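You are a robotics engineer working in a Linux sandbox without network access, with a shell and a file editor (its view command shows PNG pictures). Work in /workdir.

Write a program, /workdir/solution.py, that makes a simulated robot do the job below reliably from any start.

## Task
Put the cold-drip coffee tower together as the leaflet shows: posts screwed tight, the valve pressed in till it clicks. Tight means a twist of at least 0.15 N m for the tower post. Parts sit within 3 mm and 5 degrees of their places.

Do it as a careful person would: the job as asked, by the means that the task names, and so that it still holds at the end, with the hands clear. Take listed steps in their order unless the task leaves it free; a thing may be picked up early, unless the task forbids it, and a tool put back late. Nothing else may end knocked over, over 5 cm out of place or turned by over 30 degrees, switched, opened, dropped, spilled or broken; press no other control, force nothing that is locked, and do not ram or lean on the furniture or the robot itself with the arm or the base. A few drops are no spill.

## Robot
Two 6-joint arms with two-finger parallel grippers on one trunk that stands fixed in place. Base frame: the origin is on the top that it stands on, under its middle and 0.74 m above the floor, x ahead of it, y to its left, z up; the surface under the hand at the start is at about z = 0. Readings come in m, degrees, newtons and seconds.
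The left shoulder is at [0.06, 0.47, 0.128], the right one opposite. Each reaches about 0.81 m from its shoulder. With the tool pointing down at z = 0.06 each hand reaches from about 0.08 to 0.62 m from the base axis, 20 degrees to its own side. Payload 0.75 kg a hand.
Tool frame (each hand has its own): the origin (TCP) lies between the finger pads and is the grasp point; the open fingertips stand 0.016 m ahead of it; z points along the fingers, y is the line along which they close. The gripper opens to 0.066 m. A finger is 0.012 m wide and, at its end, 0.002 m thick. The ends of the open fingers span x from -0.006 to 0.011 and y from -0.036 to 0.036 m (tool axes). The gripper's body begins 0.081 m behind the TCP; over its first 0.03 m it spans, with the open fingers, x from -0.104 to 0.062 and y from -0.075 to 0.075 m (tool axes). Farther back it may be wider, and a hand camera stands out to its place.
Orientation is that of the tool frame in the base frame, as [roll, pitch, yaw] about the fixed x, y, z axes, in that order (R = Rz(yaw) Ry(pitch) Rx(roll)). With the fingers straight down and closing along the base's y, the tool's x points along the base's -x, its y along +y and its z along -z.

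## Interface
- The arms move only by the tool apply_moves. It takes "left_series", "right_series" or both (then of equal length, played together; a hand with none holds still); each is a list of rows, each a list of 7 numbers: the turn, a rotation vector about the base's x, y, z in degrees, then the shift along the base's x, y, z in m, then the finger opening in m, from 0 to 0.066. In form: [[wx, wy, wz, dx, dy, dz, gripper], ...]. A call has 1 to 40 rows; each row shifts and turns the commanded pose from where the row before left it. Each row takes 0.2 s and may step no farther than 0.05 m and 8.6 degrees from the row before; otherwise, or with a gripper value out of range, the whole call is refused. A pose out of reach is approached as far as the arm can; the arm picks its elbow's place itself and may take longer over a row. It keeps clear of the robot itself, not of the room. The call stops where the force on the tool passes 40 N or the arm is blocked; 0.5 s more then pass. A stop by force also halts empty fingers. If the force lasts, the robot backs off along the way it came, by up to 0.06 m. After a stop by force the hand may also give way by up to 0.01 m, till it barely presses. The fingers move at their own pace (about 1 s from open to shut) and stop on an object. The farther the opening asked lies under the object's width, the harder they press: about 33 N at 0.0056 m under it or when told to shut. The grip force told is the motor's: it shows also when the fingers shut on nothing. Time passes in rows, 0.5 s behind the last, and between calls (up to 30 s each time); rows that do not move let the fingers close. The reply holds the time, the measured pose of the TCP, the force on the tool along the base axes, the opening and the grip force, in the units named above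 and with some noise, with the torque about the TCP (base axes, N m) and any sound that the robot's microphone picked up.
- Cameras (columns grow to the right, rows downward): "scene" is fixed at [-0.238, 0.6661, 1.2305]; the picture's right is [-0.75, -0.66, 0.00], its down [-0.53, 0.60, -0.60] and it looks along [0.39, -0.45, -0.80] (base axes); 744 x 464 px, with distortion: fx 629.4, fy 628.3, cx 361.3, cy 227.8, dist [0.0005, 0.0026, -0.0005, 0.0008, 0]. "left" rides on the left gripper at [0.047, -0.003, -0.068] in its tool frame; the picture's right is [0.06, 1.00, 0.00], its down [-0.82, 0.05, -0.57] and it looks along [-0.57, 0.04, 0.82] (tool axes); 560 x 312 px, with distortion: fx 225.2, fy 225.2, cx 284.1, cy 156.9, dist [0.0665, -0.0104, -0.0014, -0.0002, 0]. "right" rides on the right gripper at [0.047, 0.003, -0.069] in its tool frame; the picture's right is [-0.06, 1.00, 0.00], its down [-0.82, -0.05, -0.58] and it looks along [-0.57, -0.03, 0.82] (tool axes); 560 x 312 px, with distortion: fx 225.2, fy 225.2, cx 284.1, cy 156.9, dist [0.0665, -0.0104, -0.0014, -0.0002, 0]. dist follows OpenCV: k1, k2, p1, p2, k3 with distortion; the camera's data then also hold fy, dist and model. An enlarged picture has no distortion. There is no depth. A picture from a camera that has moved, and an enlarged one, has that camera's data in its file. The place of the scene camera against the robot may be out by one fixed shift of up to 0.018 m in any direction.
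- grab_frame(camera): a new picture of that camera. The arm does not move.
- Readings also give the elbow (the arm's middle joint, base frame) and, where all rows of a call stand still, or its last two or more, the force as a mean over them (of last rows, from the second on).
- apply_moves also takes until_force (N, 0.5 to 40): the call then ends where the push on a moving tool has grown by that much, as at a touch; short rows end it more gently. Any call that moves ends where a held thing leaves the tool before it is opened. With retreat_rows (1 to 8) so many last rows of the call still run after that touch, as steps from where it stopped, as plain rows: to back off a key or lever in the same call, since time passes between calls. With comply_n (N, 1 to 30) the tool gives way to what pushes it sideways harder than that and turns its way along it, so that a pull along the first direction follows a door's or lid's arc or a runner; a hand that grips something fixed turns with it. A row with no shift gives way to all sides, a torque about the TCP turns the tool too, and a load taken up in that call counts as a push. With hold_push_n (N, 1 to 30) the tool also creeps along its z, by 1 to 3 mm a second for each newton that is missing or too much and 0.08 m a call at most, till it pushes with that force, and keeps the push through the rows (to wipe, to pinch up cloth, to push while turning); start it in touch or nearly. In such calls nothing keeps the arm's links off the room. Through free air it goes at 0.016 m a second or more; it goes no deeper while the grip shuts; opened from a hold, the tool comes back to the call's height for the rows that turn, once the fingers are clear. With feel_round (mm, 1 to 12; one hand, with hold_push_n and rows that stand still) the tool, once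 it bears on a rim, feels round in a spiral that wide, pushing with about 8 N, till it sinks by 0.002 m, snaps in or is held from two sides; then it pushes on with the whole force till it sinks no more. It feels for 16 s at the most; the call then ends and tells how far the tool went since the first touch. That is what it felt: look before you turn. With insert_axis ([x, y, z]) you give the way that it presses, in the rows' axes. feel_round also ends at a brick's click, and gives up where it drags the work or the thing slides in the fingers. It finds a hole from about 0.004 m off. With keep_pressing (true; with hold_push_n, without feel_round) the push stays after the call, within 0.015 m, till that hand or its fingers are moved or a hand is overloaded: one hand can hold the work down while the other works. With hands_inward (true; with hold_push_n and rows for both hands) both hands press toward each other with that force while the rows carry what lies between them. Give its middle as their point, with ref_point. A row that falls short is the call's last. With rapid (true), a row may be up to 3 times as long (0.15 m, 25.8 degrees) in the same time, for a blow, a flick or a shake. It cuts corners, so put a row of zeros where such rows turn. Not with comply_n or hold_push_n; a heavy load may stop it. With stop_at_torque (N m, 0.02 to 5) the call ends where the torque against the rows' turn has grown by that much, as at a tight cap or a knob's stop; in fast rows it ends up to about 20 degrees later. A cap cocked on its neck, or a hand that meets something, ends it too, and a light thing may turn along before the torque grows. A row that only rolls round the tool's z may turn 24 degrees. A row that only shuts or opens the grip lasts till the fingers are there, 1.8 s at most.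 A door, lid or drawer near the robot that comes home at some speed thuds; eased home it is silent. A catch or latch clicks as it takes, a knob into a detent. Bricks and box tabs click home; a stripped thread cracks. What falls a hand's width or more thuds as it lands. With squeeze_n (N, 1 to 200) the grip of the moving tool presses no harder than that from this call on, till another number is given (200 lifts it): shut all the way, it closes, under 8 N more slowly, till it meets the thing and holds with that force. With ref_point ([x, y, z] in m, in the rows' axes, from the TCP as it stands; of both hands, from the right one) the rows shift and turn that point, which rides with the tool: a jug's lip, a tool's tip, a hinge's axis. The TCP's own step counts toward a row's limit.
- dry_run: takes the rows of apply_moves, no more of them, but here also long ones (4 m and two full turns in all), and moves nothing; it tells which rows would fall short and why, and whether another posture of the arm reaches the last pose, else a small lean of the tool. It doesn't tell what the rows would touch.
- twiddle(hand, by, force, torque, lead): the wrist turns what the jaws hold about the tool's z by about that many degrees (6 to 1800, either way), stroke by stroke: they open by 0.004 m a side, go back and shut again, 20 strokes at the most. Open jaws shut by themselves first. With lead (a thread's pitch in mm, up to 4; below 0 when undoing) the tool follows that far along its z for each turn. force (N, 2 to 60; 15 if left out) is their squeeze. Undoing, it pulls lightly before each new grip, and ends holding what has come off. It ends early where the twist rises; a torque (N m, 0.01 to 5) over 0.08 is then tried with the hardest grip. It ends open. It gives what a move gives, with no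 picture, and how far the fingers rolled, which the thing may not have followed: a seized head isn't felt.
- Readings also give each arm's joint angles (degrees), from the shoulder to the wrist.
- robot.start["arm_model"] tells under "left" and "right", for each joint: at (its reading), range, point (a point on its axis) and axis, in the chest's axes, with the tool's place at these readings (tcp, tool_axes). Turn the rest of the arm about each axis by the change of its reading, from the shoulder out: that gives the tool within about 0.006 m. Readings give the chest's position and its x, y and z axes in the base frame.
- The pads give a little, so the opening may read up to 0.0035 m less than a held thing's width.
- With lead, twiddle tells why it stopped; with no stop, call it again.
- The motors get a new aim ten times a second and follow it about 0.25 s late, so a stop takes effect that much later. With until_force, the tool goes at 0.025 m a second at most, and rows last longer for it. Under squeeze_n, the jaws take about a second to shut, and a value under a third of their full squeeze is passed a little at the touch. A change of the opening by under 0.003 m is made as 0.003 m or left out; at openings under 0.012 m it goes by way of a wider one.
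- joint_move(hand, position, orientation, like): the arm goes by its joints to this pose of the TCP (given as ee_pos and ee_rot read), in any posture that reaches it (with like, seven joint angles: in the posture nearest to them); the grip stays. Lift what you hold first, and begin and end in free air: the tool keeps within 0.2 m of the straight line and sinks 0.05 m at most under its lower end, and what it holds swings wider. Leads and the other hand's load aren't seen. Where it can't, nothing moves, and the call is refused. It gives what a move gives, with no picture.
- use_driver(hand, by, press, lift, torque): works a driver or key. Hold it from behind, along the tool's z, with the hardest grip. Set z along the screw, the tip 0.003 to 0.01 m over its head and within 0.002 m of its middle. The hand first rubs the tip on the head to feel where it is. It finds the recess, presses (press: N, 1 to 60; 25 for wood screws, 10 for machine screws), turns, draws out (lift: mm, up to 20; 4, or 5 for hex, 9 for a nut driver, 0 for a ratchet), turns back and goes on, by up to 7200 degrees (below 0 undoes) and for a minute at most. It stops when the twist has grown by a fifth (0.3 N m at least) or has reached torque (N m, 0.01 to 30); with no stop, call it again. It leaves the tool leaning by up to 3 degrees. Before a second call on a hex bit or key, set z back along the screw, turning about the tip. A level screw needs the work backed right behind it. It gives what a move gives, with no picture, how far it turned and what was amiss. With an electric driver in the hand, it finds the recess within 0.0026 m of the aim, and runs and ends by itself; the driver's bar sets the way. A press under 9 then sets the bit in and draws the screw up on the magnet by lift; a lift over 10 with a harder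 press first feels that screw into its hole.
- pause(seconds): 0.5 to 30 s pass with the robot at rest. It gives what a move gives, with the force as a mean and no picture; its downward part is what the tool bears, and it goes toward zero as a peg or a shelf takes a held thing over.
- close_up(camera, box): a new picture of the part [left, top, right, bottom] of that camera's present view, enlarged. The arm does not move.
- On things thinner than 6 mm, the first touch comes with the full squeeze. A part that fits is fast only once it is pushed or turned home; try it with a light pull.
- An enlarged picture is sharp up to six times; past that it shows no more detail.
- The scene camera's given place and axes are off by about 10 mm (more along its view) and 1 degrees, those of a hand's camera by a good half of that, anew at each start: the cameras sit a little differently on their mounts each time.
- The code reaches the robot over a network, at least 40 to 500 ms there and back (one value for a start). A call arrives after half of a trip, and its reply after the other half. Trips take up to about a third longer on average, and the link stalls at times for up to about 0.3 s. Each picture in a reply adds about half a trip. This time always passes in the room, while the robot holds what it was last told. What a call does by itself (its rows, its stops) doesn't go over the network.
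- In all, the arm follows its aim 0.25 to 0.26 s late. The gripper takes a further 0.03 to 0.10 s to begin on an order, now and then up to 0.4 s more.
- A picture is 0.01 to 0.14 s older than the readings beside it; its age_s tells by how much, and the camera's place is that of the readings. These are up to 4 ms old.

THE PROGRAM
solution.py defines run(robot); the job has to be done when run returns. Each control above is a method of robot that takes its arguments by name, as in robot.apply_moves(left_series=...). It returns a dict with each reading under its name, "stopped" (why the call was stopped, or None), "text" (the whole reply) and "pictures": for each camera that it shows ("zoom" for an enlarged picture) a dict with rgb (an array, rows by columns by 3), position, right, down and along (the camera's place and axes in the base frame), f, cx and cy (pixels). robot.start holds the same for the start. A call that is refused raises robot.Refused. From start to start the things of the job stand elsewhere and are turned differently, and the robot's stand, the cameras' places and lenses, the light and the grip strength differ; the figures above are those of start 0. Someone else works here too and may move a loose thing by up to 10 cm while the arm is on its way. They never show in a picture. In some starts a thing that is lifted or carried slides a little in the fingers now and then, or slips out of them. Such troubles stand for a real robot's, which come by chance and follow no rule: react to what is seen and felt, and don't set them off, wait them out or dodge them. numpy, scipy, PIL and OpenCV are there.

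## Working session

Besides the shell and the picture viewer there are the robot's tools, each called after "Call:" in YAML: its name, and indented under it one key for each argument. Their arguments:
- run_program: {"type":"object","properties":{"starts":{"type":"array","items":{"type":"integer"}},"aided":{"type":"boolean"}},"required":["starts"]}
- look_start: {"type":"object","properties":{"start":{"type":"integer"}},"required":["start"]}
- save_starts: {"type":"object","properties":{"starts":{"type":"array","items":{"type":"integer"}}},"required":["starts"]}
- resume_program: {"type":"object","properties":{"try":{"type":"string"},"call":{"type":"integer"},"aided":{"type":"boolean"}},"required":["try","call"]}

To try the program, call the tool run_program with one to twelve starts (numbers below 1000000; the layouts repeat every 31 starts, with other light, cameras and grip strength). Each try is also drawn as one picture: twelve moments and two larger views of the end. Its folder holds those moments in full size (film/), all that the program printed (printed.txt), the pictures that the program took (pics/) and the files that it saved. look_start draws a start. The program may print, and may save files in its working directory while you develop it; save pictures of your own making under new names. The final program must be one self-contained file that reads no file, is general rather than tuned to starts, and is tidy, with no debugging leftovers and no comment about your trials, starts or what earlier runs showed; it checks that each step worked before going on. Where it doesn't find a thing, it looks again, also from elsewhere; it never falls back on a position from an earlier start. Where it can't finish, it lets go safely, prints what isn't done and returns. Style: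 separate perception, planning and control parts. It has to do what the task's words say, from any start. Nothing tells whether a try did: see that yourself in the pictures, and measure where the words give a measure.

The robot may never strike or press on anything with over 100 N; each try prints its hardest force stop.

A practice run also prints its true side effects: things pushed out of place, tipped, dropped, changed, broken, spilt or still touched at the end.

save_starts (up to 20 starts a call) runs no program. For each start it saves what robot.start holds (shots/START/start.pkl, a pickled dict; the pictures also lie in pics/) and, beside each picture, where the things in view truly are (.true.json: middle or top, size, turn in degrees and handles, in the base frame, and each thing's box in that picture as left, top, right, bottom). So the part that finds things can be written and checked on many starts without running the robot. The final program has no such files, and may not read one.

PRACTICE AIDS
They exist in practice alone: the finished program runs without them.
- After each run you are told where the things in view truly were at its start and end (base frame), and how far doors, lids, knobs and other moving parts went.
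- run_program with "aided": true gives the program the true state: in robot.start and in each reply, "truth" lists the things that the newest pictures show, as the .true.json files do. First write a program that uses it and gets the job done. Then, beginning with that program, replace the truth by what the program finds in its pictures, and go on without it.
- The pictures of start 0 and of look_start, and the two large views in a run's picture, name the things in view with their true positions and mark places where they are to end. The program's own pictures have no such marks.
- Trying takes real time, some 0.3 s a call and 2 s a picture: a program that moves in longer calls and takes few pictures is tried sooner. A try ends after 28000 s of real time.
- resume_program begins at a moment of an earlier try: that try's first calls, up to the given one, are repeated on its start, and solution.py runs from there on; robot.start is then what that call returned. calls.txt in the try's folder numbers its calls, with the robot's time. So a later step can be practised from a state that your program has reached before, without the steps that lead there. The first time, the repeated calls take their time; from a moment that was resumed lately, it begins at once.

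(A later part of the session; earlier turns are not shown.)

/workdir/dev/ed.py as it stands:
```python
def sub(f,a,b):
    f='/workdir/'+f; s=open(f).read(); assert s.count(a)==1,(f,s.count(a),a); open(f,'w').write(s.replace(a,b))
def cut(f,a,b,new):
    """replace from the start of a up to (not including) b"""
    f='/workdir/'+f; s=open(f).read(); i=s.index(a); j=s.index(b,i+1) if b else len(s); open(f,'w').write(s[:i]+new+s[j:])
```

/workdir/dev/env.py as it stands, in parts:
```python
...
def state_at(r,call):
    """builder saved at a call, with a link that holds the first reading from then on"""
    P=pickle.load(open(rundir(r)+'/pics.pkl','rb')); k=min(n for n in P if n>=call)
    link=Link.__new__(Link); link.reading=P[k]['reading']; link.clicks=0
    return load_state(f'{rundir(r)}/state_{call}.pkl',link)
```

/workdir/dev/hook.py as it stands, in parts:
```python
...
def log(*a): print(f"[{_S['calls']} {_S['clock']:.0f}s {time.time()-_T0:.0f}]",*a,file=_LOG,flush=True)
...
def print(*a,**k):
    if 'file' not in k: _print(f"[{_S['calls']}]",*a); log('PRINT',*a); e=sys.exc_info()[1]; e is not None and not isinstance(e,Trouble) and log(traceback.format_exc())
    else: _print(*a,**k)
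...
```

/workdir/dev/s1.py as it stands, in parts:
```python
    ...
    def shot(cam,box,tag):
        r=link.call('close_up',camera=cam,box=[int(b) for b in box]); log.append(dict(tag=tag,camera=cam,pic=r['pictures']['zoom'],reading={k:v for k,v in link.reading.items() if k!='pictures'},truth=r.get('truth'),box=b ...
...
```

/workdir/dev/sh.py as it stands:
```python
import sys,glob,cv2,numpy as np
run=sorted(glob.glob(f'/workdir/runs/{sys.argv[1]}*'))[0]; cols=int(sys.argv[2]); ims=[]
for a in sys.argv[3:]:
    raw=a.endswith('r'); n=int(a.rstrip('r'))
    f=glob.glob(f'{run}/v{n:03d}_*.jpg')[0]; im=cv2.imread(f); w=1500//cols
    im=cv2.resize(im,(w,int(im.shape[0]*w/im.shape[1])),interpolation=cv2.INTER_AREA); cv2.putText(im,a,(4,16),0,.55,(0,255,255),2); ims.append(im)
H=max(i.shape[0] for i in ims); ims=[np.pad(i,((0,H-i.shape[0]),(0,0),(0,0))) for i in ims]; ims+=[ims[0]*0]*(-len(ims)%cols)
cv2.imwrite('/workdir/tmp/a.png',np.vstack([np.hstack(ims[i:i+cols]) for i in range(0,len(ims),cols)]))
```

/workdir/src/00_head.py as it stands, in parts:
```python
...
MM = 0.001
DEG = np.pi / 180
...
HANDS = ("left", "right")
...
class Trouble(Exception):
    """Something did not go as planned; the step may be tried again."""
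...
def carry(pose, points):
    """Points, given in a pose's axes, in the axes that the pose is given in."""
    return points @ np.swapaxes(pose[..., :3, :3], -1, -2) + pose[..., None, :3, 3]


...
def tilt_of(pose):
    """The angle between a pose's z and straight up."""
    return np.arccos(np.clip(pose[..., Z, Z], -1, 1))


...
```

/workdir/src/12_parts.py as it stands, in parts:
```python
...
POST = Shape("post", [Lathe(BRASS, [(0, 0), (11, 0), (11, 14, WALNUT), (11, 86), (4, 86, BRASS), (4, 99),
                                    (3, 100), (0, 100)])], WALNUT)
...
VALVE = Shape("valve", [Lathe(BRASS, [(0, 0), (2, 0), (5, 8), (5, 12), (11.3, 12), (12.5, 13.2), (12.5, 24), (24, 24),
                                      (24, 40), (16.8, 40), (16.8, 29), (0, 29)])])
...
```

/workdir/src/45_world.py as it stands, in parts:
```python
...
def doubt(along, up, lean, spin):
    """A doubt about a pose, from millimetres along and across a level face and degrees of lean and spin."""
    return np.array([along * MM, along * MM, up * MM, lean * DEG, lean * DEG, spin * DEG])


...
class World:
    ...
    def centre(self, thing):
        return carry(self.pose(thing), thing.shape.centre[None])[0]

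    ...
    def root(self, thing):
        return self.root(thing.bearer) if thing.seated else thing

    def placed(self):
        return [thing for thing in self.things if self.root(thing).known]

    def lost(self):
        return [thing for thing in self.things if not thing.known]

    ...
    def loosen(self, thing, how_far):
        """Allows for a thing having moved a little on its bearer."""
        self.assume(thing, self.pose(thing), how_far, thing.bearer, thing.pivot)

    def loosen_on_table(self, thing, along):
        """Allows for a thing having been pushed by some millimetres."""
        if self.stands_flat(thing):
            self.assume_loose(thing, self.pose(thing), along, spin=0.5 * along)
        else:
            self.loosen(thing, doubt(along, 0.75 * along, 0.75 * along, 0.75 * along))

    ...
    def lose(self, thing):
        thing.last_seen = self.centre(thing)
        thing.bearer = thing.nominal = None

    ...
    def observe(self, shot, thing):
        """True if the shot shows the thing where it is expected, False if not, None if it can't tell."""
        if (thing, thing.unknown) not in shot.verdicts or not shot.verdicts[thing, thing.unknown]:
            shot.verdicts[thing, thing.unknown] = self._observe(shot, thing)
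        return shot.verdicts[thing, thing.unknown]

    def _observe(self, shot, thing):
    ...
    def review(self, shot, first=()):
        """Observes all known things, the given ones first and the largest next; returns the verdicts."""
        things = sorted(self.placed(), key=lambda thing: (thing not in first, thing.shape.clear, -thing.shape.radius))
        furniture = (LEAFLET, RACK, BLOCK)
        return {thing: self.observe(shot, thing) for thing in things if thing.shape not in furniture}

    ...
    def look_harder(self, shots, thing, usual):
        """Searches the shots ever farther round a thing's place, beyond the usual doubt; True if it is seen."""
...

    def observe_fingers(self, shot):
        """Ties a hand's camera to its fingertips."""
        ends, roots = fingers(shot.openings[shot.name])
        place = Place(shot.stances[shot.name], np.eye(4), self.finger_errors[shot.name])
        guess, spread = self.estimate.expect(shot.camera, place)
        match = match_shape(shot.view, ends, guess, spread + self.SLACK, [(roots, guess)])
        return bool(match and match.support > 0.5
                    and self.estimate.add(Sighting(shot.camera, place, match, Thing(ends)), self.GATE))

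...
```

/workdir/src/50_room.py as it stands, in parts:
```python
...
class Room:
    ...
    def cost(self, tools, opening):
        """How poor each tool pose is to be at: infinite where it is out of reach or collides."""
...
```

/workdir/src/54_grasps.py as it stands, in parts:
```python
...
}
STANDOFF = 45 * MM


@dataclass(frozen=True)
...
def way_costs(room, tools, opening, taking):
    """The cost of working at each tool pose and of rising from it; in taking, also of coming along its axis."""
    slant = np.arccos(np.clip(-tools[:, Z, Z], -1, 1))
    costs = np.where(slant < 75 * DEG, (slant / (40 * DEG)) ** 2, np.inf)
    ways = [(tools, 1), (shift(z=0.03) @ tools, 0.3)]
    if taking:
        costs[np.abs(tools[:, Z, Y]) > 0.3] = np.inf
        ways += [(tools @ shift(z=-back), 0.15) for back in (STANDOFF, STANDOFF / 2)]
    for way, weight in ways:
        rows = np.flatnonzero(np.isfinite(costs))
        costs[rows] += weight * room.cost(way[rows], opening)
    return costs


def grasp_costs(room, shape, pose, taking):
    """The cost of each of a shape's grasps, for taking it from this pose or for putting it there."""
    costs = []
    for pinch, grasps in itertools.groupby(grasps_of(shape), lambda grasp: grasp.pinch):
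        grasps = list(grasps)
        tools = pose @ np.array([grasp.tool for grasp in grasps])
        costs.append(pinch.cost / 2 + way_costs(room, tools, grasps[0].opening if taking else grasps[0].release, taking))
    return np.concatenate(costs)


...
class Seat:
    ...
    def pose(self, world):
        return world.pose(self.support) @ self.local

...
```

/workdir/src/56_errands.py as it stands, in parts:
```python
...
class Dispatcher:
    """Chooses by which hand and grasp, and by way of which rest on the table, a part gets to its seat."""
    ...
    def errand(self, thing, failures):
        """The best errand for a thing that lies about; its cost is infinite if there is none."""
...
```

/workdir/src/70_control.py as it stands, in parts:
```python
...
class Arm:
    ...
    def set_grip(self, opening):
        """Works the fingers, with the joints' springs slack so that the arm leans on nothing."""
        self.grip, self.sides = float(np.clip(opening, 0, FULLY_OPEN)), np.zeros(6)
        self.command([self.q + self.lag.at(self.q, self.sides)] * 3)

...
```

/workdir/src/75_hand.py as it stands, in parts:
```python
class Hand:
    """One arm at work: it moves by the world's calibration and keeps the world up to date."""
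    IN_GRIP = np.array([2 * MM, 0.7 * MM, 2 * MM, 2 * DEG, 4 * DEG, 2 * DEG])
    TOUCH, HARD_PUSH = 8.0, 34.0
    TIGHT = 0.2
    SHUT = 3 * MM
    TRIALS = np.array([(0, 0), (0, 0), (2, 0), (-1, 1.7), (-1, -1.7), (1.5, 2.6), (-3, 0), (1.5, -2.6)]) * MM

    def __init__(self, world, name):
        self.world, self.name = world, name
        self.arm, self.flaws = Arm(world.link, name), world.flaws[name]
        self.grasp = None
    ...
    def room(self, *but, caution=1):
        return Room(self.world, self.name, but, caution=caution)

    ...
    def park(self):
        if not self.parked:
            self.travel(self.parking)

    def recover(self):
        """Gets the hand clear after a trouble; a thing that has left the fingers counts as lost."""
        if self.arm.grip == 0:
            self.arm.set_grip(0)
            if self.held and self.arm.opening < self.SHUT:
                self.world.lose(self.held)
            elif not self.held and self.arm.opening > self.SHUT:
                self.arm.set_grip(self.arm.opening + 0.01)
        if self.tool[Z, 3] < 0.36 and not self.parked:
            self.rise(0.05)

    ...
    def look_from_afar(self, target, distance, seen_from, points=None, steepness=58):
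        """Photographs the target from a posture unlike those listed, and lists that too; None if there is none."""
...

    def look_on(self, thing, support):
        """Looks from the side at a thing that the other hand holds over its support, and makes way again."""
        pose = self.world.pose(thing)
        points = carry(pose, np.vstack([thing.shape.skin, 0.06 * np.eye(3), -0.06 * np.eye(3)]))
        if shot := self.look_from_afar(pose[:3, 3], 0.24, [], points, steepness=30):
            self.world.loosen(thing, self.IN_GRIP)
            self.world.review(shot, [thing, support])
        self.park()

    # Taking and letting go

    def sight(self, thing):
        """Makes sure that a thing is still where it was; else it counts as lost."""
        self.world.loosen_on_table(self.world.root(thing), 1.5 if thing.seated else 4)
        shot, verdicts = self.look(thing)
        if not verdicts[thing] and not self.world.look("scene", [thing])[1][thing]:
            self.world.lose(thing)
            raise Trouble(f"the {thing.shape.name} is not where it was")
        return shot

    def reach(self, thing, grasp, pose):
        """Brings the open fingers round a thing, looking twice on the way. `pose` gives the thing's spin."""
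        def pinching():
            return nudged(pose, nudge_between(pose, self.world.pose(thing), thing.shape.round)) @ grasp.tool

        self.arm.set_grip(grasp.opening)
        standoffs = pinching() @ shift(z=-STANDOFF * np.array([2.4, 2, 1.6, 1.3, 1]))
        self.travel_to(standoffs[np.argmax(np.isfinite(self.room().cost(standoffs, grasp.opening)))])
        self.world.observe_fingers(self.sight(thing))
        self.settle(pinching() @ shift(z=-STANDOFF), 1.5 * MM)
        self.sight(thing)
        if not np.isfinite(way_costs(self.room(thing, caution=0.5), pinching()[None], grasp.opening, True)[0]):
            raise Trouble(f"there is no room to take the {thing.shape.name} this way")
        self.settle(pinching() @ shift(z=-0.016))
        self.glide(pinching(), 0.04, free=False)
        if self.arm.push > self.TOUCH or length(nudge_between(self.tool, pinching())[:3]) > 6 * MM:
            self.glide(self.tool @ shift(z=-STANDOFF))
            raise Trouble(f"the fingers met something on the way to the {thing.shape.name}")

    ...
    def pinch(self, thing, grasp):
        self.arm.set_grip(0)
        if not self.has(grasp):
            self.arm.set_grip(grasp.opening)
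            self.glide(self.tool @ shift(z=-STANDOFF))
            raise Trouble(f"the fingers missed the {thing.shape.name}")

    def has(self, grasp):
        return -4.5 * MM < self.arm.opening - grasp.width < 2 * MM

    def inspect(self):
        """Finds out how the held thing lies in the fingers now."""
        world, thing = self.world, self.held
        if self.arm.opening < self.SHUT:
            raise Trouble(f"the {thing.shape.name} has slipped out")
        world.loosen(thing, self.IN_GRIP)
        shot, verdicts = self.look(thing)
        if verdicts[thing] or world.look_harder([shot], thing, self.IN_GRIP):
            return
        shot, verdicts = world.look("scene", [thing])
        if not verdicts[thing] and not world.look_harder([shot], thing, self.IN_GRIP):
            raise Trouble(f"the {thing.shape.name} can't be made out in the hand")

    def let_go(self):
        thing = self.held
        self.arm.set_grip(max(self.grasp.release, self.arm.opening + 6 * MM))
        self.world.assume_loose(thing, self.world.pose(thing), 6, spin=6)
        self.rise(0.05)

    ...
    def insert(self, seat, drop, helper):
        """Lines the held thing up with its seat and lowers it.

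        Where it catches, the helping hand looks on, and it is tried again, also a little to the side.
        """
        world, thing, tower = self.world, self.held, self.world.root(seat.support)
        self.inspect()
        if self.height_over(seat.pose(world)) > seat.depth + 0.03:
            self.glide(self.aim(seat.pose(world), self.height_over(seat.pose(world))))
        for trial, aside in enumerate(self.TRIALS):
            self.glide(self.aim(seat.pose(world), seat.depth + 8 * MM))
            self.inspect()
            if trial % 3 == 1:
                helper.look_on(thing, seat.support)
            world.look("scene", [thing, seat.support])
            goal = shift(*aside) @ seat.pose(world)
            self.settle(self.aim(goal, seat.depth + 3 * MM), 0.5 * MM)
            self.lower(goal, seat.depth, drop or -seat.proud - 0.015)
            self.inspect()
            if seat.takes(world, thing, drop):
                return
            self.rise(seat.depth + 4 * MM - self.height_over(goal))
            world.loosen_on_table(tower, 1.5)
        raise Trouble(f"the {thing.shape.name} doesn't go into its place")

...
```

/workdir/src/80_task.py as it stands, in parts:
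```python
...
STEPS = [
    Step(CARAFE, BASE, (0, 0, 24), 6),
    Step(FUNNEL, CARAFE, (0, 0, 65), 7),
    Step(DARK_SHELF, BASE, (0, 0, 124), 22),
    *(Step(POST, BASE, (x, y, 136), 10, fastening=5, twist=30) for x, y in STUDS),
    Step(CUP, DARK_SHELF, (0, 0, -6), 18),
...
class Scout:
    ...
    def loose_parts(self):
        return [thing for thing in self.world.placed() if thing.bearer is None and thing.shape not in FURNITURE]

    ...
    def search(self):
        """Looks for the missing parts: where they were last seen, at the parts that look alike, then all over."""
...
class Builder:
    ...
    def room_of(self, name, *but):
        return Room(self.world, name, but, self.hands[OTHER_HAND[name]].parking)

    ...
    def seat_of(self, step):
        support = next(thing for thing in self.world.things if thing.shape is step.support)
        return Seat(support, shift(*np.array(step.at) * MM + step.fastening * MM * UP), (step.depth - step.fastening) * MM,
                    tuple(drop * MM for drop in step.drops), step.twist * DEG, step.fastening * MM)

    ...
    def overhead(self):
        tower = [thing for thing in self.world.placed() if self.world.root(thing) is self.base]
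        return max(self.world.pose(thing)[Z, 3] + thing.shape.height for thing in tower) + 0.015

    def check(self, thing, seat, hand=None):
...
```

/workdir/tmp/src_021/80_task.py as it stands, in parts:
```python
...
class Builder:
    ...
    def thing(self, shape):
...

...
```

```bash
cd /workdir && cat src/30_vision.py | sed -n '95,350p'
```

```text
        ground = camera[:2, 3] - rays[:, :2] * camera[Z, 3] / np.minimum(rays[:, Z:], -1e-3)
        colours = self.rgb[rows, columns].astype(float)
        pale = (colours.min(axis=1) > 0.72 * colours.max(axis=1)) & (colours[:, 1] > 0.55 * usual[1])
        colours = colours[pale & np.all((ground > WORK_AREA[0]) & (ground < WORK_AREA[1]), axis=1)]
        self.white = usual
        if len(colours) > 0.1 * len(rows):
            low, high = np.percentile(colours[:, 1], [50, 85])
            self.white = colours[(colours[:, 1] >= low) & (colours[:, 1] <= high)].mean(axis=0)

    def level_for(self, shape, pose):
        """The coarseness at which the shape is some seventy pixels across."""
        radius = self.focal * min(shape.radius, 0.07) / max(pose[Z, 3], 0.05)
        return int(np.clip(np.log2(radius / 25), 0, 3))

    def maps(self, level):
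        """Evidence for each material and for edges in each direction, framed by a border of zeros."""
        if level not in self._maps:
            size = tuple(self.size // 2 ** level)
            rgb = cv2.resize(self.rgb, size, interpolation=cv2.INTER_AREA)
            code = np.minimum(rgb * np.float32(WHITE / 4 / self.white), 63).astype(np.int32) @ np.int32([4096, 64, 1])
            materials = material_table()[code].astype(np.float32) / 255 - 0.3
            tone = cv2.GaussianBlur(np.sqrt(rgb.astype(np.float32) + 10) * 20, (0, 0), 0.8)
            across, down = cv2.Sobel(tone, -1, 1, 0) / 8, cv2.Sobel(tone, -1, 0, 1) / 8
            xx, xy, yy = (np.einsum("ijk,ijk->ij", a, b) for a, b in ((across, across), (across, down), (down, down)))
            strength = cv2.dilate(xx + yy, np.ones((3, 3))) + 12
            stack = np.dstack([materials, (xx - yy) / strength, 2 * xy / strength, rgb.any(axis=2)]).astype(np.float32)
            stack = cv2.copyMakeBorder(cv2.GaussianBlur(stack, (0, 0), 0.7), 1, 1, 1, 1, cv2.BORDER_CONSTANT)
            self._maps[level] = (100 * stack).astype(np.int8)
        return self._maps[level]

    def claim(self, shape, pose):
        """Takes the evidence that a known shape accounts for out of the maps."""
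        channels = [GLASS] if shape.clear else slice(None)
        for solid in shape.bulk:
            points = carry(pose, solid.skin(solid.radius / 4))
            pixels = self.project(points[points[:, Z] > 0.005]).clip(-10000, 10000)
            for level in range(LEVELS if len(pixels) > 2 else 0):
                maps = self.maps(level)
                outline = np.int32((cv2.convexHull(np.float32(pixels)) + 0.5) / 2 ** level + 1)
                covered = cv2.fillConvexPoly(np.zeros(maps.shape[:2], np.uint8), outline, 1) > 0
                cells = maps[covered]
                cells[:, channels] = cells[:, UNCLAIMED_CHANNEL] = 0
                maps[covered] = cells

    def cells(self, pixels, level):
        """Where pixels lie in the maps of a level, as flat indices."""
        rows, columns = self.maps(level).shape[:2]
        scale = (self.size // 2 ** level) / self.size
        column = np.clip((pixels[..., 0] + 0.5) * scale[0] + 1, 0, columns - 1).astype(np.int32)
        row = np.clip((pixels[..., 1] + 0.5) * scale[1] + 1, 0, rows - 1).astype(np.int32)
        return row * columns + column

    def evidence(self, pixels, channels, level):
        maps = self.maps(level)
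        return maps.ravel()[self.cells(pixels, level) * maps.shape[2] + channels] * np.float32(0.01)

    def edges_across(self, pixels, normals, reach):
        """The offsets and strengths of the picture's edges on short lines through the pixels."""
        offsets = np.arange(-reach - 1, reach + 1.01, 0.5)
        lines = pixels[:, None] + offsets[:, None] * normals[:, None]
        profile = 0
        for aside in (-1.4, 0, 1.4):
            spots = (lines + aside * normals[:, None, ::-1] * [-1, 1]).astype(np.float32)
            profile = profile + cv2.remap(self.light, spots[..., 0], spots[..., 1], cv2.INTER_CUBIC,
                                          borderMode=cv2.BORDER_REPLICATE) / 3
        slope = length(profile[:, 2:] - profile[:, :-2])
        before, here, after = slope[:, :-2], slope[:, 1:-1], slope[:, 2:]
        refinement = np.clip(0.25 * (before - after) / np.minimum(before - 2 * here + after, -1e-6), -0.25, 0.25)
        brightness = cv2.blur(profile.max(axis=2), (7, 1))[:, 2:-2]
        contrast = here * (150 / (brightness + 15)) ** 0.77 / GAMMA
        return offsets[2:-2] + refinement, np.where((here > before) & (here >= after), contrast, 0)


def hidden(points, blockers):
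    """Which points (camera axes) lie behind one of the blockers, each a shape and its pose."""
    result = np.zeros(len(points), bool)
    if len(points):
        middle = unit(points.mean(axis=0))
        cone = np.arccos(np.clip(unit(points) @ middle, -1, 1)).max()
        for shape, pose in blockers:
            centre = pose[:3, :3] @ shape.centre + pose[:3, 3]
            distance = length(centre)
            if distance > shape.radius:
                if np.arccos(np.clip(centre @ middle / distance, -1, 1)) > cone + np.arcsin(shape.radius / distance):
                    continue
            reach, _ = shape.hit(inverse(pose)[:3, 3], points @ pose[:3, :3])
            result |= reach < 1 - 0.7 * MM / length(points)
    return result


def visible_edges(view, shape, pose, blockers, gap):
    """Edge points about `gap` pixels apart that the camera can see, and the share that they make up."""
    depth = max(carry(pose, shape.centre[None])[0, Z], 0.05)
    edges = shape.edges(inverse(pose)[:3, 3], max(gap * depth / view.focal, shape.radius / 25))
    total = max(len(edges), 1)
    edges = edges.only(view.shows(carry(pose, edges.points)))
    edges = edges.only(~hidden(carry(pose, edges.points + 0.5 * MM * edges.normals), blockers))
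    return edges, len(edges) / total


def edge_normals(view, edges, pose):
    """The edge points' pixels, and the outward normals of the edges there."""
    pixels = view.project(carry(pose, edges.points))
    along = view.project(carry(pose, edges.points + 1e-5 * edges.tangents)) - pixels
    outward = view.project(carry(pose, edges.points + 1e-5 * edges.normals)) - pixels
    normals = unit(along[:, ::-1] * [1, -1])
    return pixels, normals * np.where(np.sum(normals * outward, axis=1) < 0, -1, 1)[:, None]


class Template:
    """What a shape should look like in a view: weighted samples of materials and edges."""
    GRID = 30

    def __init__(self, view, shape, pose, blockers):
        self.view, self.level = view, view.level_for(shape, pose)
        edges, self.share = visible_edges(view, shape, pose, blockers, 4 * 2 ** self.level)
        _, normals = edge_normals(view, edges, pose)
        weights = np.where(edges.outline, 1.0, 0.5)
        weights *= self.share / max(weights.sum(), 1)
        points, materials, amounts = self._regions(shape, pose, blockers)
        self.points = np.vstack([points, edges.points, edges.points])
        self.channels = np.concatenate([materials, np.repeat([EDGE_CHANNEL, EDGE_CHANNEL + 1], len(edges))])
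        self.weights = np.concatenate([amounts, weights * (normals[:, 0] ** 2 - normals[:, 1] ** 2),
                                       weights * 2 * normals[:, 0] * normals[:, 1]]).astype(np.float32)

    def _regions(self, shape, pose, blockers):
        """Samples inside the outline count for the shape; the same materials just outside, against it."""
        skin = carry(pose, shape.coloured)
        outline = self.view.project(skin[skin[:, Z] > 0.02]).clip(-self.view.size, 2 * self.view.size)
        if len(outline) < 3:
            return np.zeros((0, 3)), np.zeros(0, int), np.zeros(0)
        step = max(np.sqrt(np.prod(np.ptp(outline, axis=0))) / self.GRID, 1.0)
        axes = [np.arange(low - 4 * step, high + 4 * step, step) for low, high in zip(outline.min(0), outline.max(0))]
        grid = np.stack(np.meshgrid(*axes), axis=-1)
        rays = self.view.rays(grid.reshape(-1, 2))
        reach, materials = shape.hit(inverse(pose)[:3, 3], rays @ pose[:3, :3])
        inside = np.isfinite(reach)
        if not inside.any():
            return np.zeros((0, 3)), np.zeros(0, int), np.zeros(0)
        apart, nearest = ndimage.distance_transform_edt(~inside.reshape(grid.shape[:2]), return_indices=True)
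        nearest = np.ravel_multi_index(nearest, grid.shape[:2]).ravel()
        points, materials = rays * reach[nearest, None], materials[nearest]
        counts = np.bincount(materials[inside], minlength=len(MATERIALS))
        weights = np.where(materials == PLAIN, 0, np.maximum(counts[materials], 1) ** -0.35)
        around = (apart.ravel() > 0) & (apart.ravel() < 3.1)
        weights *= inside / max(weights[inside].sum(), 1e-9) - 0.6 * around / max(weights[around].sum(), 1e-9)
        keep = np.flatnonzero((weights != 0) & self.view.shows(points))
        keep = keep[~hidden(points[keep], blockers)]
        if len(keep) > 300:
            few = np.random.default_rng(0).choice(keep, 300, replace=False)
            weights[few] *= len(keep) / 300
            keep = few
        return carry(inverse(pose), points[keep]), materials[keep], weights[keep]

    def score(self, poses, coarser=0):
        """How well the picture bears the shape out at each pose; over 1 for a clear, whole view."""
        pixels = self.view.project(carry(np.float32(poses), np.float32(self.points)))
        return self.view.evidence(pixels, self.channels, self.level + coarser) @ self.weights

    def open_share(self, pose):
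        """The share of the shape that is in the picture and not claimed by others."""
        inner = (self.weights > 0) & (self.channels < EDGE_CHANNEL)
        pixels = self.view.project(carry(pose, self.points[inner]))
        return self.view.evidence(pixels, UNCLAIMED_CHANNEL, self.level) @ self.weights[inner]


def nudged_many(pose, nudges):
    poses = np.tile(pose, (len(nudges), 1, 1))
    poses[:, :3, :3] = Rotation.from_rotvec(nudges[:, 3:]).as_matrix() @ pose[:3, :3]
    poses[:, :3, 3] += nudges[:, :3]
    return poses


def best_pose(score, pose, spread, rounds=5, draws=500):
    """Climbs a score from a pose of the given spread, by drawing poses ever closer to the best ones."""
    random = np.random.default_rng(0)
    root = np.linalg.cholesky(spread + 1e-12 * np.eye(6))
    kept, width = np.zeros((1, 6)), 1.2
    for step in range(rounds):
        trial = kept[random.integers(len(kept), size=draws)] + width * random.standard_normal((draws, 6))
        trial[:len(kept)] = kept
        values = score(nudged_many(pose, trial @ root.T), step < rounds / 3) - 0.004 * np.sum(trial ** 2, axis=1)
        kept = trial[np.argsort(-values)[:max(4, 24 >> step)]]
        width *= 0.33 if step == 0 else 0.55
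    return nudged(pose, root @ kept[0])


@dataclass
class Match:
    """A shape's fit to a view. The picture asks that `weights` times a nudge of `pose` be `pull`."""
    pose: np.ndarray
    weights: np.ndarray
    pull: np.ndarray
    support: float      # the share of the visible edges that the picture has too
    share: float        # the share of the edges that are visible


def fit_edges(view, shape, guess, spread, pose, blockers, first_blur):
    """Settles the shape's edges on the picture's, starting at `pose` and mindful of `guess` and its spread."""
    prior = linalg.block_diag(np.linalg.inv(spread + 1e-12 * np.eye(6)), 1 / 0.35 ** 2)
    rough = max(0.6, 0.12 * MM * view.focal / pose[Z, 3])
    blurs = np.geomspace(max(first_blur, 1.5 * rough), rough, 5)
    swelling = 0.0
    for stage, blur in enumerate(blurs):
        if stage in (0, 3):
            edges, share = visible_edges(view, shape, pose, blockers, 3.5)
            if len(edges) < 12:
                return None
        points = carry(pose, edges.points)
        pixels, normals = edge_normals(view, edges, pose)
        across = np.column_stack([normals, -np.sum(normals * points[:, :2], axis=1) / points[:, Z]])
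        across *= view.focal / points[:, Z:]
        slopes = np.column_stack([across, np.cross(points - pose[:3, 3], across), edges.outline])
        offsets, contrast = view.edges_across(pixels, normals, np.ceil(3 * blur + 1))
        trust = contrast ** 2 / (contrast ** 2 + (3.5 if shape.clear else 6) ** 2)
        so_far = np.append(nudge_between(guess, pose), 0)
        step = np.append(np.zeros(6), swelling)
        for _ in range(5):
            votes = trust * np.exp(-0.5 * ((offsets - (slopes @ step)[:, None]) / blur) ** 2)
            total = votes.sum(axis=1)
            target = (votes * offsets).sum(axis=1) / (total + 1e-9)
            weight = total / (total + 0.25) / blur ** 2 * min(1, 100 / len(edges))
            information, demand = slopes.T @ (slopes * weight[:, None]), slopes.T @ (weight * target)
            step = np.linalg.solve(information + prior, demand - prior @ so_far)
        fitted_from, pose, swelling = pose, nudged(pose, step[:6]), step[6]
    importance = np.where(edges.outline, 1.0, 0.3)
    support = np.average(np.minimum(votes.max(axis=1) / 0.5, 1), weights=importance)
    coupling = information[:6, 6] / (information[6, 6] + prior[6, 6])
    information, demand = information[:6, :6] - np.outer(coupling, information[6, :6]), demand[:6] - coupling * demand[6]
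    floor = np.diag(np.array([0.1 * MM, 0.1 * MM, 0.1 * MM + 0.001 * pose[Z, 3], *[0.1 * DEG] * 3]) ** 2)
    softening = np.linalg.inv(np.eye(6) + information @ floor)
    values, axes = np.linalg.eigh(softening @ information)
    values = np.maximum(values, 1e-3)
    return Match(fitted_from, np.sqrt(values)[:, None] * axes.T, axes.T @ softening @ demand / np.sqrt(values),
                 float(support), share)


def match_shape(view, shape, guess, spread, blockers):
    """Finds the shape near a guessed pose (camera axes) of the given spread, as the best of a few fits."""
    scale = view.focal / max(guess[Z, 3], 0.05)
    doubt = scale * np.sqrt(max(spread[X, X], spread[Y, Y]) + shape.radius ** 2 * np.trace(spread[3:, 3:]) / 6)
    grain = 2 ** view.level_for(shape, guess)
    starts = [(guess, 0.35), (guess, 1)]
    if doubt > 1.5 * grain:
        pose = guess
        for width in (1, 0.3) if doubt > 6 * grain else (1,):
            template = Template(view, shape, pose, blockers if width < 1 or doubt < 6 * grain else [])
            if template.share < 0.1:
                return None
            pose = best_pose(template.score, pose, spread * width ** 2, draws=1500 if doubt > 12 * grain else 400)
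        starts.append((pose, 1))
    matches = [fit_edges(view, shape, guess, spread * width ** 2, pose, blockers, min(doubt * width, 1.7 * grain))
               for pose, width in starts]
    return max(filter(None, matches), key=lambda match: match.support * match.share ** 0.25, default=None)
```

```bash
cd /workdir && cat > tmp/e.py <<'E'
exec(open('/workdir/dev/ed.py').read())
W='src/45_world.py'; H='src/75_hand.py'; G='src/54_grasps.py'; T='src/80_task.py'
sub(W,'''        if (thing, thing.unknown) not in shot.verdicts or not shot.verdicts[thing, thing.unknown]:
            shot.verdicts[thing, thing.unknown] = self._observe(shot, thing)
        return shot.verdicts[thing, thing.unknown]
''','''        question = thing.unknown, self.root(thing).unknown
        if not shot.verdicts.get(question):
            shot.verdicts[question] = self._observe(shot, thing)
        return shot.verdicts[question]
''')
sub(W,'''    def observe_fingers(self, shot):
''','''    def verify(self, shots, support):
        """Like `observe`, for the tower that a support is part of; one that has been pushed a little is followed."""
        verdict = self._observe_tower(shots, support)
        for along in (4, 12, 1.5):
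            if verdict is False:
                self.loosen_on_table(self.root(support), along)
                verdict = bool(self._observe_tower(shots, support))
        return verdict

    def _observe_tower(self, shots, support):
        parts = sorted(self.tower(support), key=lambda part: (part.shape.clear, -part.shape.radius))
        telling = [part for part in parts if part is support or not part.shape.round]
        verdicts = {part: [self.observe(shot, part) for shot in shots] for part in parts}
        seen = [part for part in parts if True in verdicts[part]]
        if set(seen) & set(telling) or sum(part.shape is POST for part in seen) > 1:
            return True
        return False if any(False in verdicts[part] for part in telling) else None

    def observe_fingers(self, shot):
''')
sub(W,'''    def placed(self):
''','''    def tower(self, thing):
        """All that stands on the same foot as the thing."""
        return [other for other in self.things if self.root(other) is self.root(thing)]

    def placed(self):
''')
sub(T,'''        tower = [thing for thing in self.world.placed() if self.world.root(thing) is self.base]
        return max(self.world.pose(thing)[Z, 3] + thing.shape.height for thing in tower) + 0.015
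''','''        return max(self.world.pose(thing)[Z, 3] + thing.shape.height for thing in self.world.tower(self.base)) + 0.015
''')
# snug grasps
sub(G,'''        costs[np.abs(tools[:, Z, Y]) > 0.3] = np.inf
''','''        costs += np.where(np.abs(tools[:, Z, Y]) < 0.6, 10 * tools[:, Z, Y] ** 2, np.inf)
''')
sub(G,'''        costs.append(pinch.cost / 2 + way_costs(room, tools, grasps[0].opening if taking else grasps[0].release, taking))
    return np.concatenate(costs)
''','''        cost = way_costs(room, tools, grasps[0].opening if taking else grasps[0].release, taking)
        if taking:
            cramped = ~np.isfinite(cost)
            cost[cramped] = CRAMPED_COST + way_costs(room, tools[cramped], grasps[0].release, taking)
        costs.append(cost + pinch.cost / 2)
    return np.concatenate(costs)
''')
sub(G,'''STANDOFF = 45 * MM
''','''STANDOFF = 45 * MM
CRAMPED_COST = 4        # for taking a part with the fingers barely wider than it
''')
sub(H,'''        if not np.isfinite(way_costs(self.room(thing, caution=0.5), pinching()[None], grasp.opening, True)[0]):
            raise Trouble(f"there is no room to take the {thing.shape.name} this way")
''','''        room = self.room(thing, caution=0.5)
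        if not np.isfinite(way_costs(room, pinching()[None], grasp.opening, True)[0]):
            if not np.isfinite(way_costs(room, pinching()[None], grasp.release, True)[0]):
                raise Trouble(f"there is no room to take the {thing.shape.name} this way")
            self.arm.set_grip(grasp.release)
''')
sub(H,'''        self.arm.set_grip(0)
        if not self.has(grasp):
            self.arm.set_grip(grasp.opening)
''','''        opening = self.arm.grip
        self.arm.set_grip(0)
        if not self.has(grasp):
            self.arm.set_grip(opening)
''')
E
python3 tmp/e.py; cat > tmp/t.py <<'E'
exec(open('/workdir/dev/env.py').read())
def plan(run,call,shape):
    b=state_at(run,call); w=b.world
    step=[s for s in STEPS if s.shape is shape and s not in b.done][0]; seat=b.seat_of(step)
    for v in [t for t in b.scout.loose_parts() if t.shape is shape]:
        t0=time.time(); e=Dispatcher(w,{n:b.room_of(n,v) for n in HANDS},shape,seat).errand(v,[])
        print(run,shape.name,w.centre(v)*1000,round(tilt_of(w.pose(v))/DEG),'cost',round(e.cost,1),e.hand,e.grasp.lean,e.grasp.yaw,e.grasp.pinch.height,bool(e.seat.support),round(time.time()-t0,1))
plan('024_start5',575,VALVE)
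for f in sorted(glob.glob('/workdir/runs/024_start12/state_*'),key=lambda f:int(f.split('_')[-1][:-4])): print(f.split('_')[-1][:-4],end=' ')
E
python3 tmp/t.py; echo; grep -E "PRINT|errand|STATE" runs/024_start12/log.txt | tail -32 | sed 's/ \+/ /g; s/ [0-9]*s [0-9]*\]/]/' | cut -c1-100
```

```text
024_start5 valve [ 421.81 -192.91   15.07] 48 cost 4.7 right 30 210 33 True 0.3
33 63 96 126 152 305 350 361 409 481 487 493 497 501 505 509 513 517 
[379] errand 7.8 right -70 direct
[409] STATE screw
[481] STATE step 5 post
[481] errand 7.7 right -70 direct
[487] PRINT post: there is no room to take the post this way
[487] STATE recover
[493] errand inf left -170 direct
[493] PRINT post: no hand can bring the post to its place
[493] STATE recover
[497] errand inf left -170 direct
[497] PRINT post: no hand can bring the post to its place
[497] STATE recover
[501] errand inf left -170 direct
[501] PRINT post: no hand can bring the post to its place
[501] STATE recover
[505] errand inf left -170 direct
[505] PRINT post: no hand can bring the post to its place
[505] STATE recover
[509] errand inf left -170 direct
[509] PRINT post: no hand can bring the post to its place
[509] STATE recover
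[513] errand inf left -170 direct
[513] PRINT post: no hand can bring the post to its place
[513] STATE recover
[517] errand inf left -170 direct
[517] PRINT post: no hand can bring the post to its place
[517] STATE recover
[521] errand inf left -170 direct
[521] PRINT post: no hand can bring the post to its place
[521] PRINT Stopped: the post could not be put in its place.
[521] PRINT Not done: post, cup, filter stone, sprinkler dish, pale shelf, valve, flask, lid.
[521] PRINT real 945s, in calls 777s, calls 521, cwd /workdir/runs/024_start12
```

```bash
cd /workdir && cat > dev/plan.py <<'E'
exec(open('/workdir/dev/env.py').read())
def plan(run,call,shape=None):
    b=state_at(run,call); w=b.world
    step=STEPS[len(b.done)]; shape=step.shape; seat=b.seat_of(step)
    for v in [t for t in b.scout.loose_parts() if t.shape is shape]:
        t0=time.time(); e=Dispatcher(w,{n:b.room_of(n,v) for n in HANDS},shape,seat).errand(v,[])
        print(run,shape.name,w.centre(v)*1000,round(tilt_of(w.pose(v))/DEG),'cost',round(e.cost,1),e.hand,e.grasp.lean,e.grasp.yaw,e.grasp.pinch.height,bool(e.seat.support),round(time.time()-t0,1))
    return b
if __name__=='__main__':
    for c in sys.argv[2:]: plan(sys.argv[1],int(c))
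E
python3 dev/plan.py 024_start12 481 497; python3 dev/sh.py 024_start12 2 483 486
```

```text
024_start12 post [318.23  -6.44  29.55] 114 cost 7.9 right 70 195 50 True 4.2
024_start12 post [322.57  -6.25  26.67] 117 cost 8.9 right -70 30 50 True 4.3Traceback (most recent call last):
  File "/workdir/dev/sh.py", line 5, in <module>
    f=glob.glob(f'{run}/v{n:03d}_*.jpg')[0]; im=cv2.imread(f); w=1500//cols
      ~~~~~~~~~~~~~~~~~~~~~~~~~~~~~~~~~~^^^
IndexError: list index out of range
```

```bash
cd /workdir && cat > dev/firstv.py <<'E'
import sys,glob,re,collections
# verdicts of the hand camera on the thing being reached for
S=collections.defaultdict(list)
for d in [d for r in sys.argv[1:] for d in sorted(glob.glob(f'/workdir/runs/{r}*'))]:
    state=None
    for l in open(d+'/log.txt'):
        if '  take ' in l: state=l.split('take')[1].split()[1][:4]
        elif 'taken' in l or 'PRINT' in l: state=None
        elif state and re.search('shot (left|right)',l):
            m=re.search(r's ([a-z ]+):([YN?]) ([\d.]+)/([\d.]+)',l)
            if m:
                S[state].append(float(m[3]))
                if m[2]!='Y' or not m[1].startswith(state): print(d.split('/')[-1],l.split()[0],m[0],re.findall(r'err.*',l))
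for k,v in S.items(): v=sorted(v); print(k,len(v),v[:4],v[len(v)//2])
E
python3 dev/firstv.py 022 023 024
```

```text
023_start1 [40 s carafe:N 0.13/1.00 ['err[ 4.9 79.8  0. ] tilt 0.0/0']
024_start10 [638 s pale s:N 0.11/0.74 ['err[-23.8 -63.3   8.8] tilt 5.0/0']
024_start11 [37 s carafe:N 0.88/0.93 ['err[-1.9  0.2  0. ] tilt 0.0/0']
024_start11 [40 s carafe:N 0.14/0.91 ['err[-78.6  13.5   0. ] tilt 0.0/0']
024_start11 [660 s flask:N 0.41/0.82 ['err[-8.6 22.4  7.3] tilt 97.8/26']
024_start11 [663 s flask:N 0.34/1.00 ['err[-9.5 22.4  7.8] tilt 101.4/26']
024_start11 [681 s flask:N 0.47/0.70 ['err[ -0.7 -18.    8.3] tilt 103.2/26']
024_start11 [684 s flask:N 0.34/0.75 ['err[ 4.4 -8.5 -2.9] tilt 96.9/26']
024_start11 [695 s flask:N 0.41/0.94 ['err[  6.5 -10.3  -8.1] tilt 96.4/26']
024_start11 [699 s flask:N 0.41/0.93 ['err[ 10.  -14.6 -10.6] tilt 90.2/26']
024_start11 [716 s flask:N 0.35/0.64 ['err[ 12.6 -16.8 -12.4] tilt 90.9/26']
024_start11 [721 s flask:N 0.21/0.74 ['err[ 12.7 -19.4 -14.1] tilt 90.7/26']
024_start11 [738 s flask:N 0.36/0.62 ['err[ 14.1 -20.  -14.6] tilt 89.8/26']
024_start11 [742 s flask:N 0.18/0.62 ['err[ 14.  -21.4 -15.5] tilt 90.2/26']
024_start11 [758 s flask:N 0.23/0.57 ['err[ 15.6 -22.6 -16.3] tilt 89.9/26']
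024_start11 [761 s flask:? 0.16/0.54 ['err[ 15.4 -21.8 -15.3] tilt 89.1/26']
024_start11 [781 s flask:N 0.40/0.89 ['err[ 14.8 -20.8 -14.9] tilt 89.7/26']
024_start11 [785 s flask:N 0.40/0.90 ['err[ 14.3 -23.6 -17.3] tilt 90.8/26']
024_start12 [360 s post:N 0.45/0.81 ['err[ 36.7  46.7 111.6] tilt 13.9/118']
024_start6 [40 s carafe:N 0.18/1.00 ['err[-21.7  78.6   0. ] tilt 0.0/0']
024_start8 [478 s filter:N 0.87/0.78 ['err[ 7.6  0.2 -0.5] tilt 0.0/0']
024_start8 [482 s filter:N 0.83/0.77 ['err[ 7.7  0.4 -0.5] tilt 0.0/0']
cara 40 [0.13, 0.14, 0.18, 0.73] 0.92
funn 28 [0.73, 0.76, 0.78, 0.79] 0.87
dark 28 [0.64, 0.65, 0.68, 0.69] 0.78
post 94 [0.45, 0.78, 0.79, 0.8] 0.9
cup 28 [0.89, 0.9, 0.91, 0.91] 0.94
filt 32 [0.65, 0.71, 0.73, 0.75] 0.84
spri 26 [0.85, 0.89, 0.9, 0.91] 0.95
pale 26 [0.11, 0.81, 0.81, 0.82] 0.86
valv 26 [0.84, 0.84, 0.86, 0.86] 0.9
flas 38 [0.16, 0.18, 0.21, 0.23] 0.78
lid 20 [0.57, 0.64, 0.7, 0.71] 0.8
```

```bash
cd /workdir && cat > tmp/e.py <<'E'
exec(open('/workdir/dev/ed.py').read())
W='src/45_world.py'; H='src/75_hand.py'; G='src/54_grasps.py'; T='src/80_task.py'
cut(H,'    def sight(self, thing):','    def reach(self','''    def sight(self, thing):
        """Makes sure that a thing is still where it was; else it counts as lost."""
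        world = self.world
        world.loosen_on_table(world.root(thing), 1.5 if thing.seated else 4)
        shot, _ = self.look(thing)
        if thing.seated and not world.verify([shot], thing.bearer):
            world.verify([shot, world.look("scene", world.tower(thing))[0]], thing.bearer)
        verdict = world.observe(shot, thing)
        if verdict is None:
            verdict = world.look("scene", [thing])[1][thing]
        if not verdict and not world.look_harder([shot], thing, self.NUDGED):
            world.lose(thing)
            raise Trouble(f"the {thing.shape.name} is not where it was")
        return shot

''')
sub(H,'''    TOUCH, HARD_PUSH''','''    NUDGED = doubt(1.5, 1.5, 1, 1.5)
    TOUCH, HARD_PUSH''')
cut(H,'    def look_on(self','    # Taking and letting go','''    def look_on(self, thing, support):
        """Looks from the side at a thing that the other hand holds over its support, and makes way again."""
        world, pose = self.world, self.world.pose(thing)
        points = carry(pose, np.vstack([thing.shape.skin, 0.06 * np.eye(3), -0.06 * np.eye(3)]))
        if shot := self.look_from_afar(pose[:3, 3], 0.24, [], points, steepness=30):
            world.loosen(thing, self.IN_GRIP)
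            world.review(shot, [thing, support])
        self.park()
        return [shot] if shot else []

''')
sub(H,'''            self.inspect()
            if trial % 3 == 1:
                helper.look_on(thing, seat.support)
            world.look("scene", [thing, seat.support])
            goal''','''            shots = [self.inspect(), world.look("scene", [thing, seat.support])[0]]
            if trial % 3 == 1 or not world.verify(shots, seat.support):
                shots += helper.look_on(thing, seat.support)
            if world.verify(shots, seat.support) is False:
                raise Trouble("the tower is not where it was")
            goal''')
cut(H,'    def inspect(self):','    def let_go(self','''    def inspect(self):
        """Finds out how the held thing lies in the fingers now; returns the shot that shows it."""
        world, thing = self.world, self.held
        if self.arm.opening < self.SHUT:
            raise Trouble(f"the {thing.shape.name} has slipped out")
        world.loosen(thing, self.IN_GRIP)
        for look in (lambda: self.look(thing), lambda: world.look("scene", [thing])):
            shot, verdicts = look()
            if verdicts[thing] or world.look_harder([shot], thing, self.IN_GRIP):
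                return shot
        raise Trouble(f"the {thing.shape.name} can't be made out in the hand")

''')
E
python3 tmp/e.py; for s in "6 655" "9 530" "9 553" "10 569" "10 463" "10 507"; do set -- $s; echo "== $s"; grep -E "^\[" runs/024_start$1/log.txt | awk -v c=$2 '{n=substr($1,2)+0; if(n>=c-6&&n<=c) print}' | grep -E "shot|in hand|PRINT|takes|lowered|taken" | sed 's/ \+/ /g; s/ [0-9]*s [0-9]*\]/]/' | cut -c1-170 | tail -6; done
```

```text
== 6 655
[653] lowered to 1.1
[654] shot left f728 0.5s filter:N 0.46/0.75, dark s:? 0.63/0.12, funnel:? 1.00/0.05, cup:Y 0.95/0.43/16 | err[-2.7 1.8 1.3] tilt 0.1/1
[655] shot scene f2842 0.4s filter:? 0.54/0.54, base:? 0.86/0.10, dark s:Y 0.68/0.60/2, post:Y 0.91/0.87/3, post:Y 0.82/0.91/6, post:? 0.89/0.19, funnel:Y 0.91/0.30/3, sp
[655] PRINT filter stone: the filter stone can't be made out in the hand
== 9 530
[528] lowered to 4.6
[529] shot right f686 0.3s filter:N 0.53/0.74, dark s:? 0.58/0.07, cup:Y 0.99/0.41/4 | err[-1.5 -2.2 2.4] tilt 0.4/1
[530] shot scene f3766 0.4s filter:N 0.49/0.90, base:? 0.73/0.16, dark s:Y 0.62/0.56/6, post:Y 0.84/0.43/2, post:Y 0.81/0.91/2, post:? 0.74/0.08, funnel:Y 0.81/0.36/1, sp
[530] PRINT filter stone: the filter stone can't be made out in the hand
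== 9 553
[551] lowered to 1.0
[552] shot right f682 0.3s filter:N 0.51/0.74, dark s:? 0.75/0.11, funnel:? 0.98/0.06, cup:Y 0.97/0.42/8 | err[-0.6 -0.8 1.6] tilt 0.3/0
[553] shot scene f3766 0.6s filter:N 0.45/0.79, base:? 0.75/0.18, dark s:Y 0.63/0.59/5, post:Y 0.82/0.61/14, post:Y 0.81/0.91/3, post:Y 0.87/0.33/5, funnel:Y 0.81/0.37/1,
[553] PRINT filter stone: the filter stone can't be made out in the hand
== 10 569
[567] lowered to 5.4
[568] shot right f598 0.3s filter:N 0.46/0.85, dark s:? 0.74/0.23, post:? 0.20/0.17, cup:? 0.98/0.47/67 | err[9.4 0.2 1. ] tilt 0.9/2
[569] shot scene f2932 0.3s filter:? 0.41/0.42, base:? 0.73/0.10, dark s:Y 0.70/0.33/2, post:? 0.76/0.24, funnel:Y 0.91/0.32/1, carafe:? 0.85/0.09, cup:? 0.99/0.16 | err[
[569] PRINT filter stone: the filter stone can't be made out in the hand
== 10 463
[461] taken, opening 0.0103
[463] shot right f678 0.1s filter:Y 0.84/0.77/1 | err[ 8.2 -1.4 -0.6] tilt 1.3/0
[463] in hand [0.6 0.1 0.5] [ 0.1 -1.7 -0. ]
[463] PRINT filter stone: the filter stone can't be set down as it is held
== 10 507
[502] shot right f661 0.1s filter:Y 0.85/1.00/22 | err[ 8.1 -2. -0.5] tilt 0.1/0
[505] taken, opening 0.0106
[507] shot right f672 0.1s filter:Y 0.80/0.77/0 | err[ 7.6 -2.1 0.3] tilt 1.6/0
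[507] in hand [-0.3 0.1 0.3] [-0.3 -1.3 0. ]
[507] PRINT filter stone: the filter stone can't be set down as it is held
```

```bash
cd /workdir && python3 - <<'E'
import cv2,numpy as np,glob
fs=[glob.glob(f'/workdir/runs/024_start{s}/v{n:03d}_*.jpg')[0] for s,n in ((6,654),(6,655),(9,529),(9,530),(10,568),(10,569))]
ims=[cv2.resize(cv2.imread(f),(640,380),interpolation=cv2.INTER_AREA) for f in fs]
cv2.imwrite('/workdir/tmp/a.png',np.vstack([np.hstack(ims[i:i+2]) for i in (0,2,4)]))
E
sed -n '1,232p' src/10_solids.py | sed -n '/^class Shape/,$p'
```

```text
class Shape:
    """A rigid thing made of solids. Its origin is on its underside; round shapes turn about z."""

    def __init__(self, name, solids, colour=None):
        self.name, self.solids = name, solids
        self.colour = solids[0].materials[0] if colour is None else colour
        self.bulk = [solid for solid in solids if not solid.painted]
        self.round = len(solids) == 1 and isinstance(solids[0], Lathe)
        self.clear = self.colour == GLASS
        self.skin = np.vstack([solid.skin(max(7 * MM, solid.radius / 10)) for solid in self.bulk])
        self.coloured = np.vstack([solid.skin(solid.radius / 2) for solid in solids
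                                   if set(solid.materials) != {PLAIN}] or [self.skin])
        self.centre = (self.skin.min(axis=0) + self.skin.max(axis=0)) / 2 * ([0, 0, 1] if self.round else 1)
        self.radius = length(self.skin - self.centre).max()
        self.height = self.skin[:, Z].max()

    def edges(self, eye, spacing):
        """The edges that the shape itself does not hide from the eye."""
        pieces = []
        for solid in self.solids:
            edges = solid.edges(eye, spacing)
            for other in self.bulk:
                if other is not solid and not solid.painted:
                    edges = edges.only(other.distance(edges.points) > 0.1 * MM)
            pieces.append(edges)
        edges = Edges.joined(pieces)
        lifted = edges.points + 0.3 * MM * edges.normals
        return edges.only(self.hit(lifted, eye - lifted)[0] > 1)

    def hit(self, origins, rays):
        origins = np.broadcast_to(origins, rays.shape)
        reach, materials = np.full(len(rays), np.inf), np.full(len(rays), -1)
        directions = unit(rays)
        for solid in self.solids:
            offset = solid.centre - origins
            ahead = np.maximum(np.sum(offset * directions, axis=1), 0)
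            near = np.flatnonzero(np.sum(offset * offset, axis=1) - ahead ** 2 <= solid.radius ** 2)
            if len(near):
                found, material = solid.hit(origins[near], rays[near])
                first = found < reach[near]
                reach[near[first]], materials[near[first]] = found[first], material[first]
        return reach, materials

    def distance(self, points):
        return np.min([solid.distance(points) for solid in self.bulk], axis=0)
```

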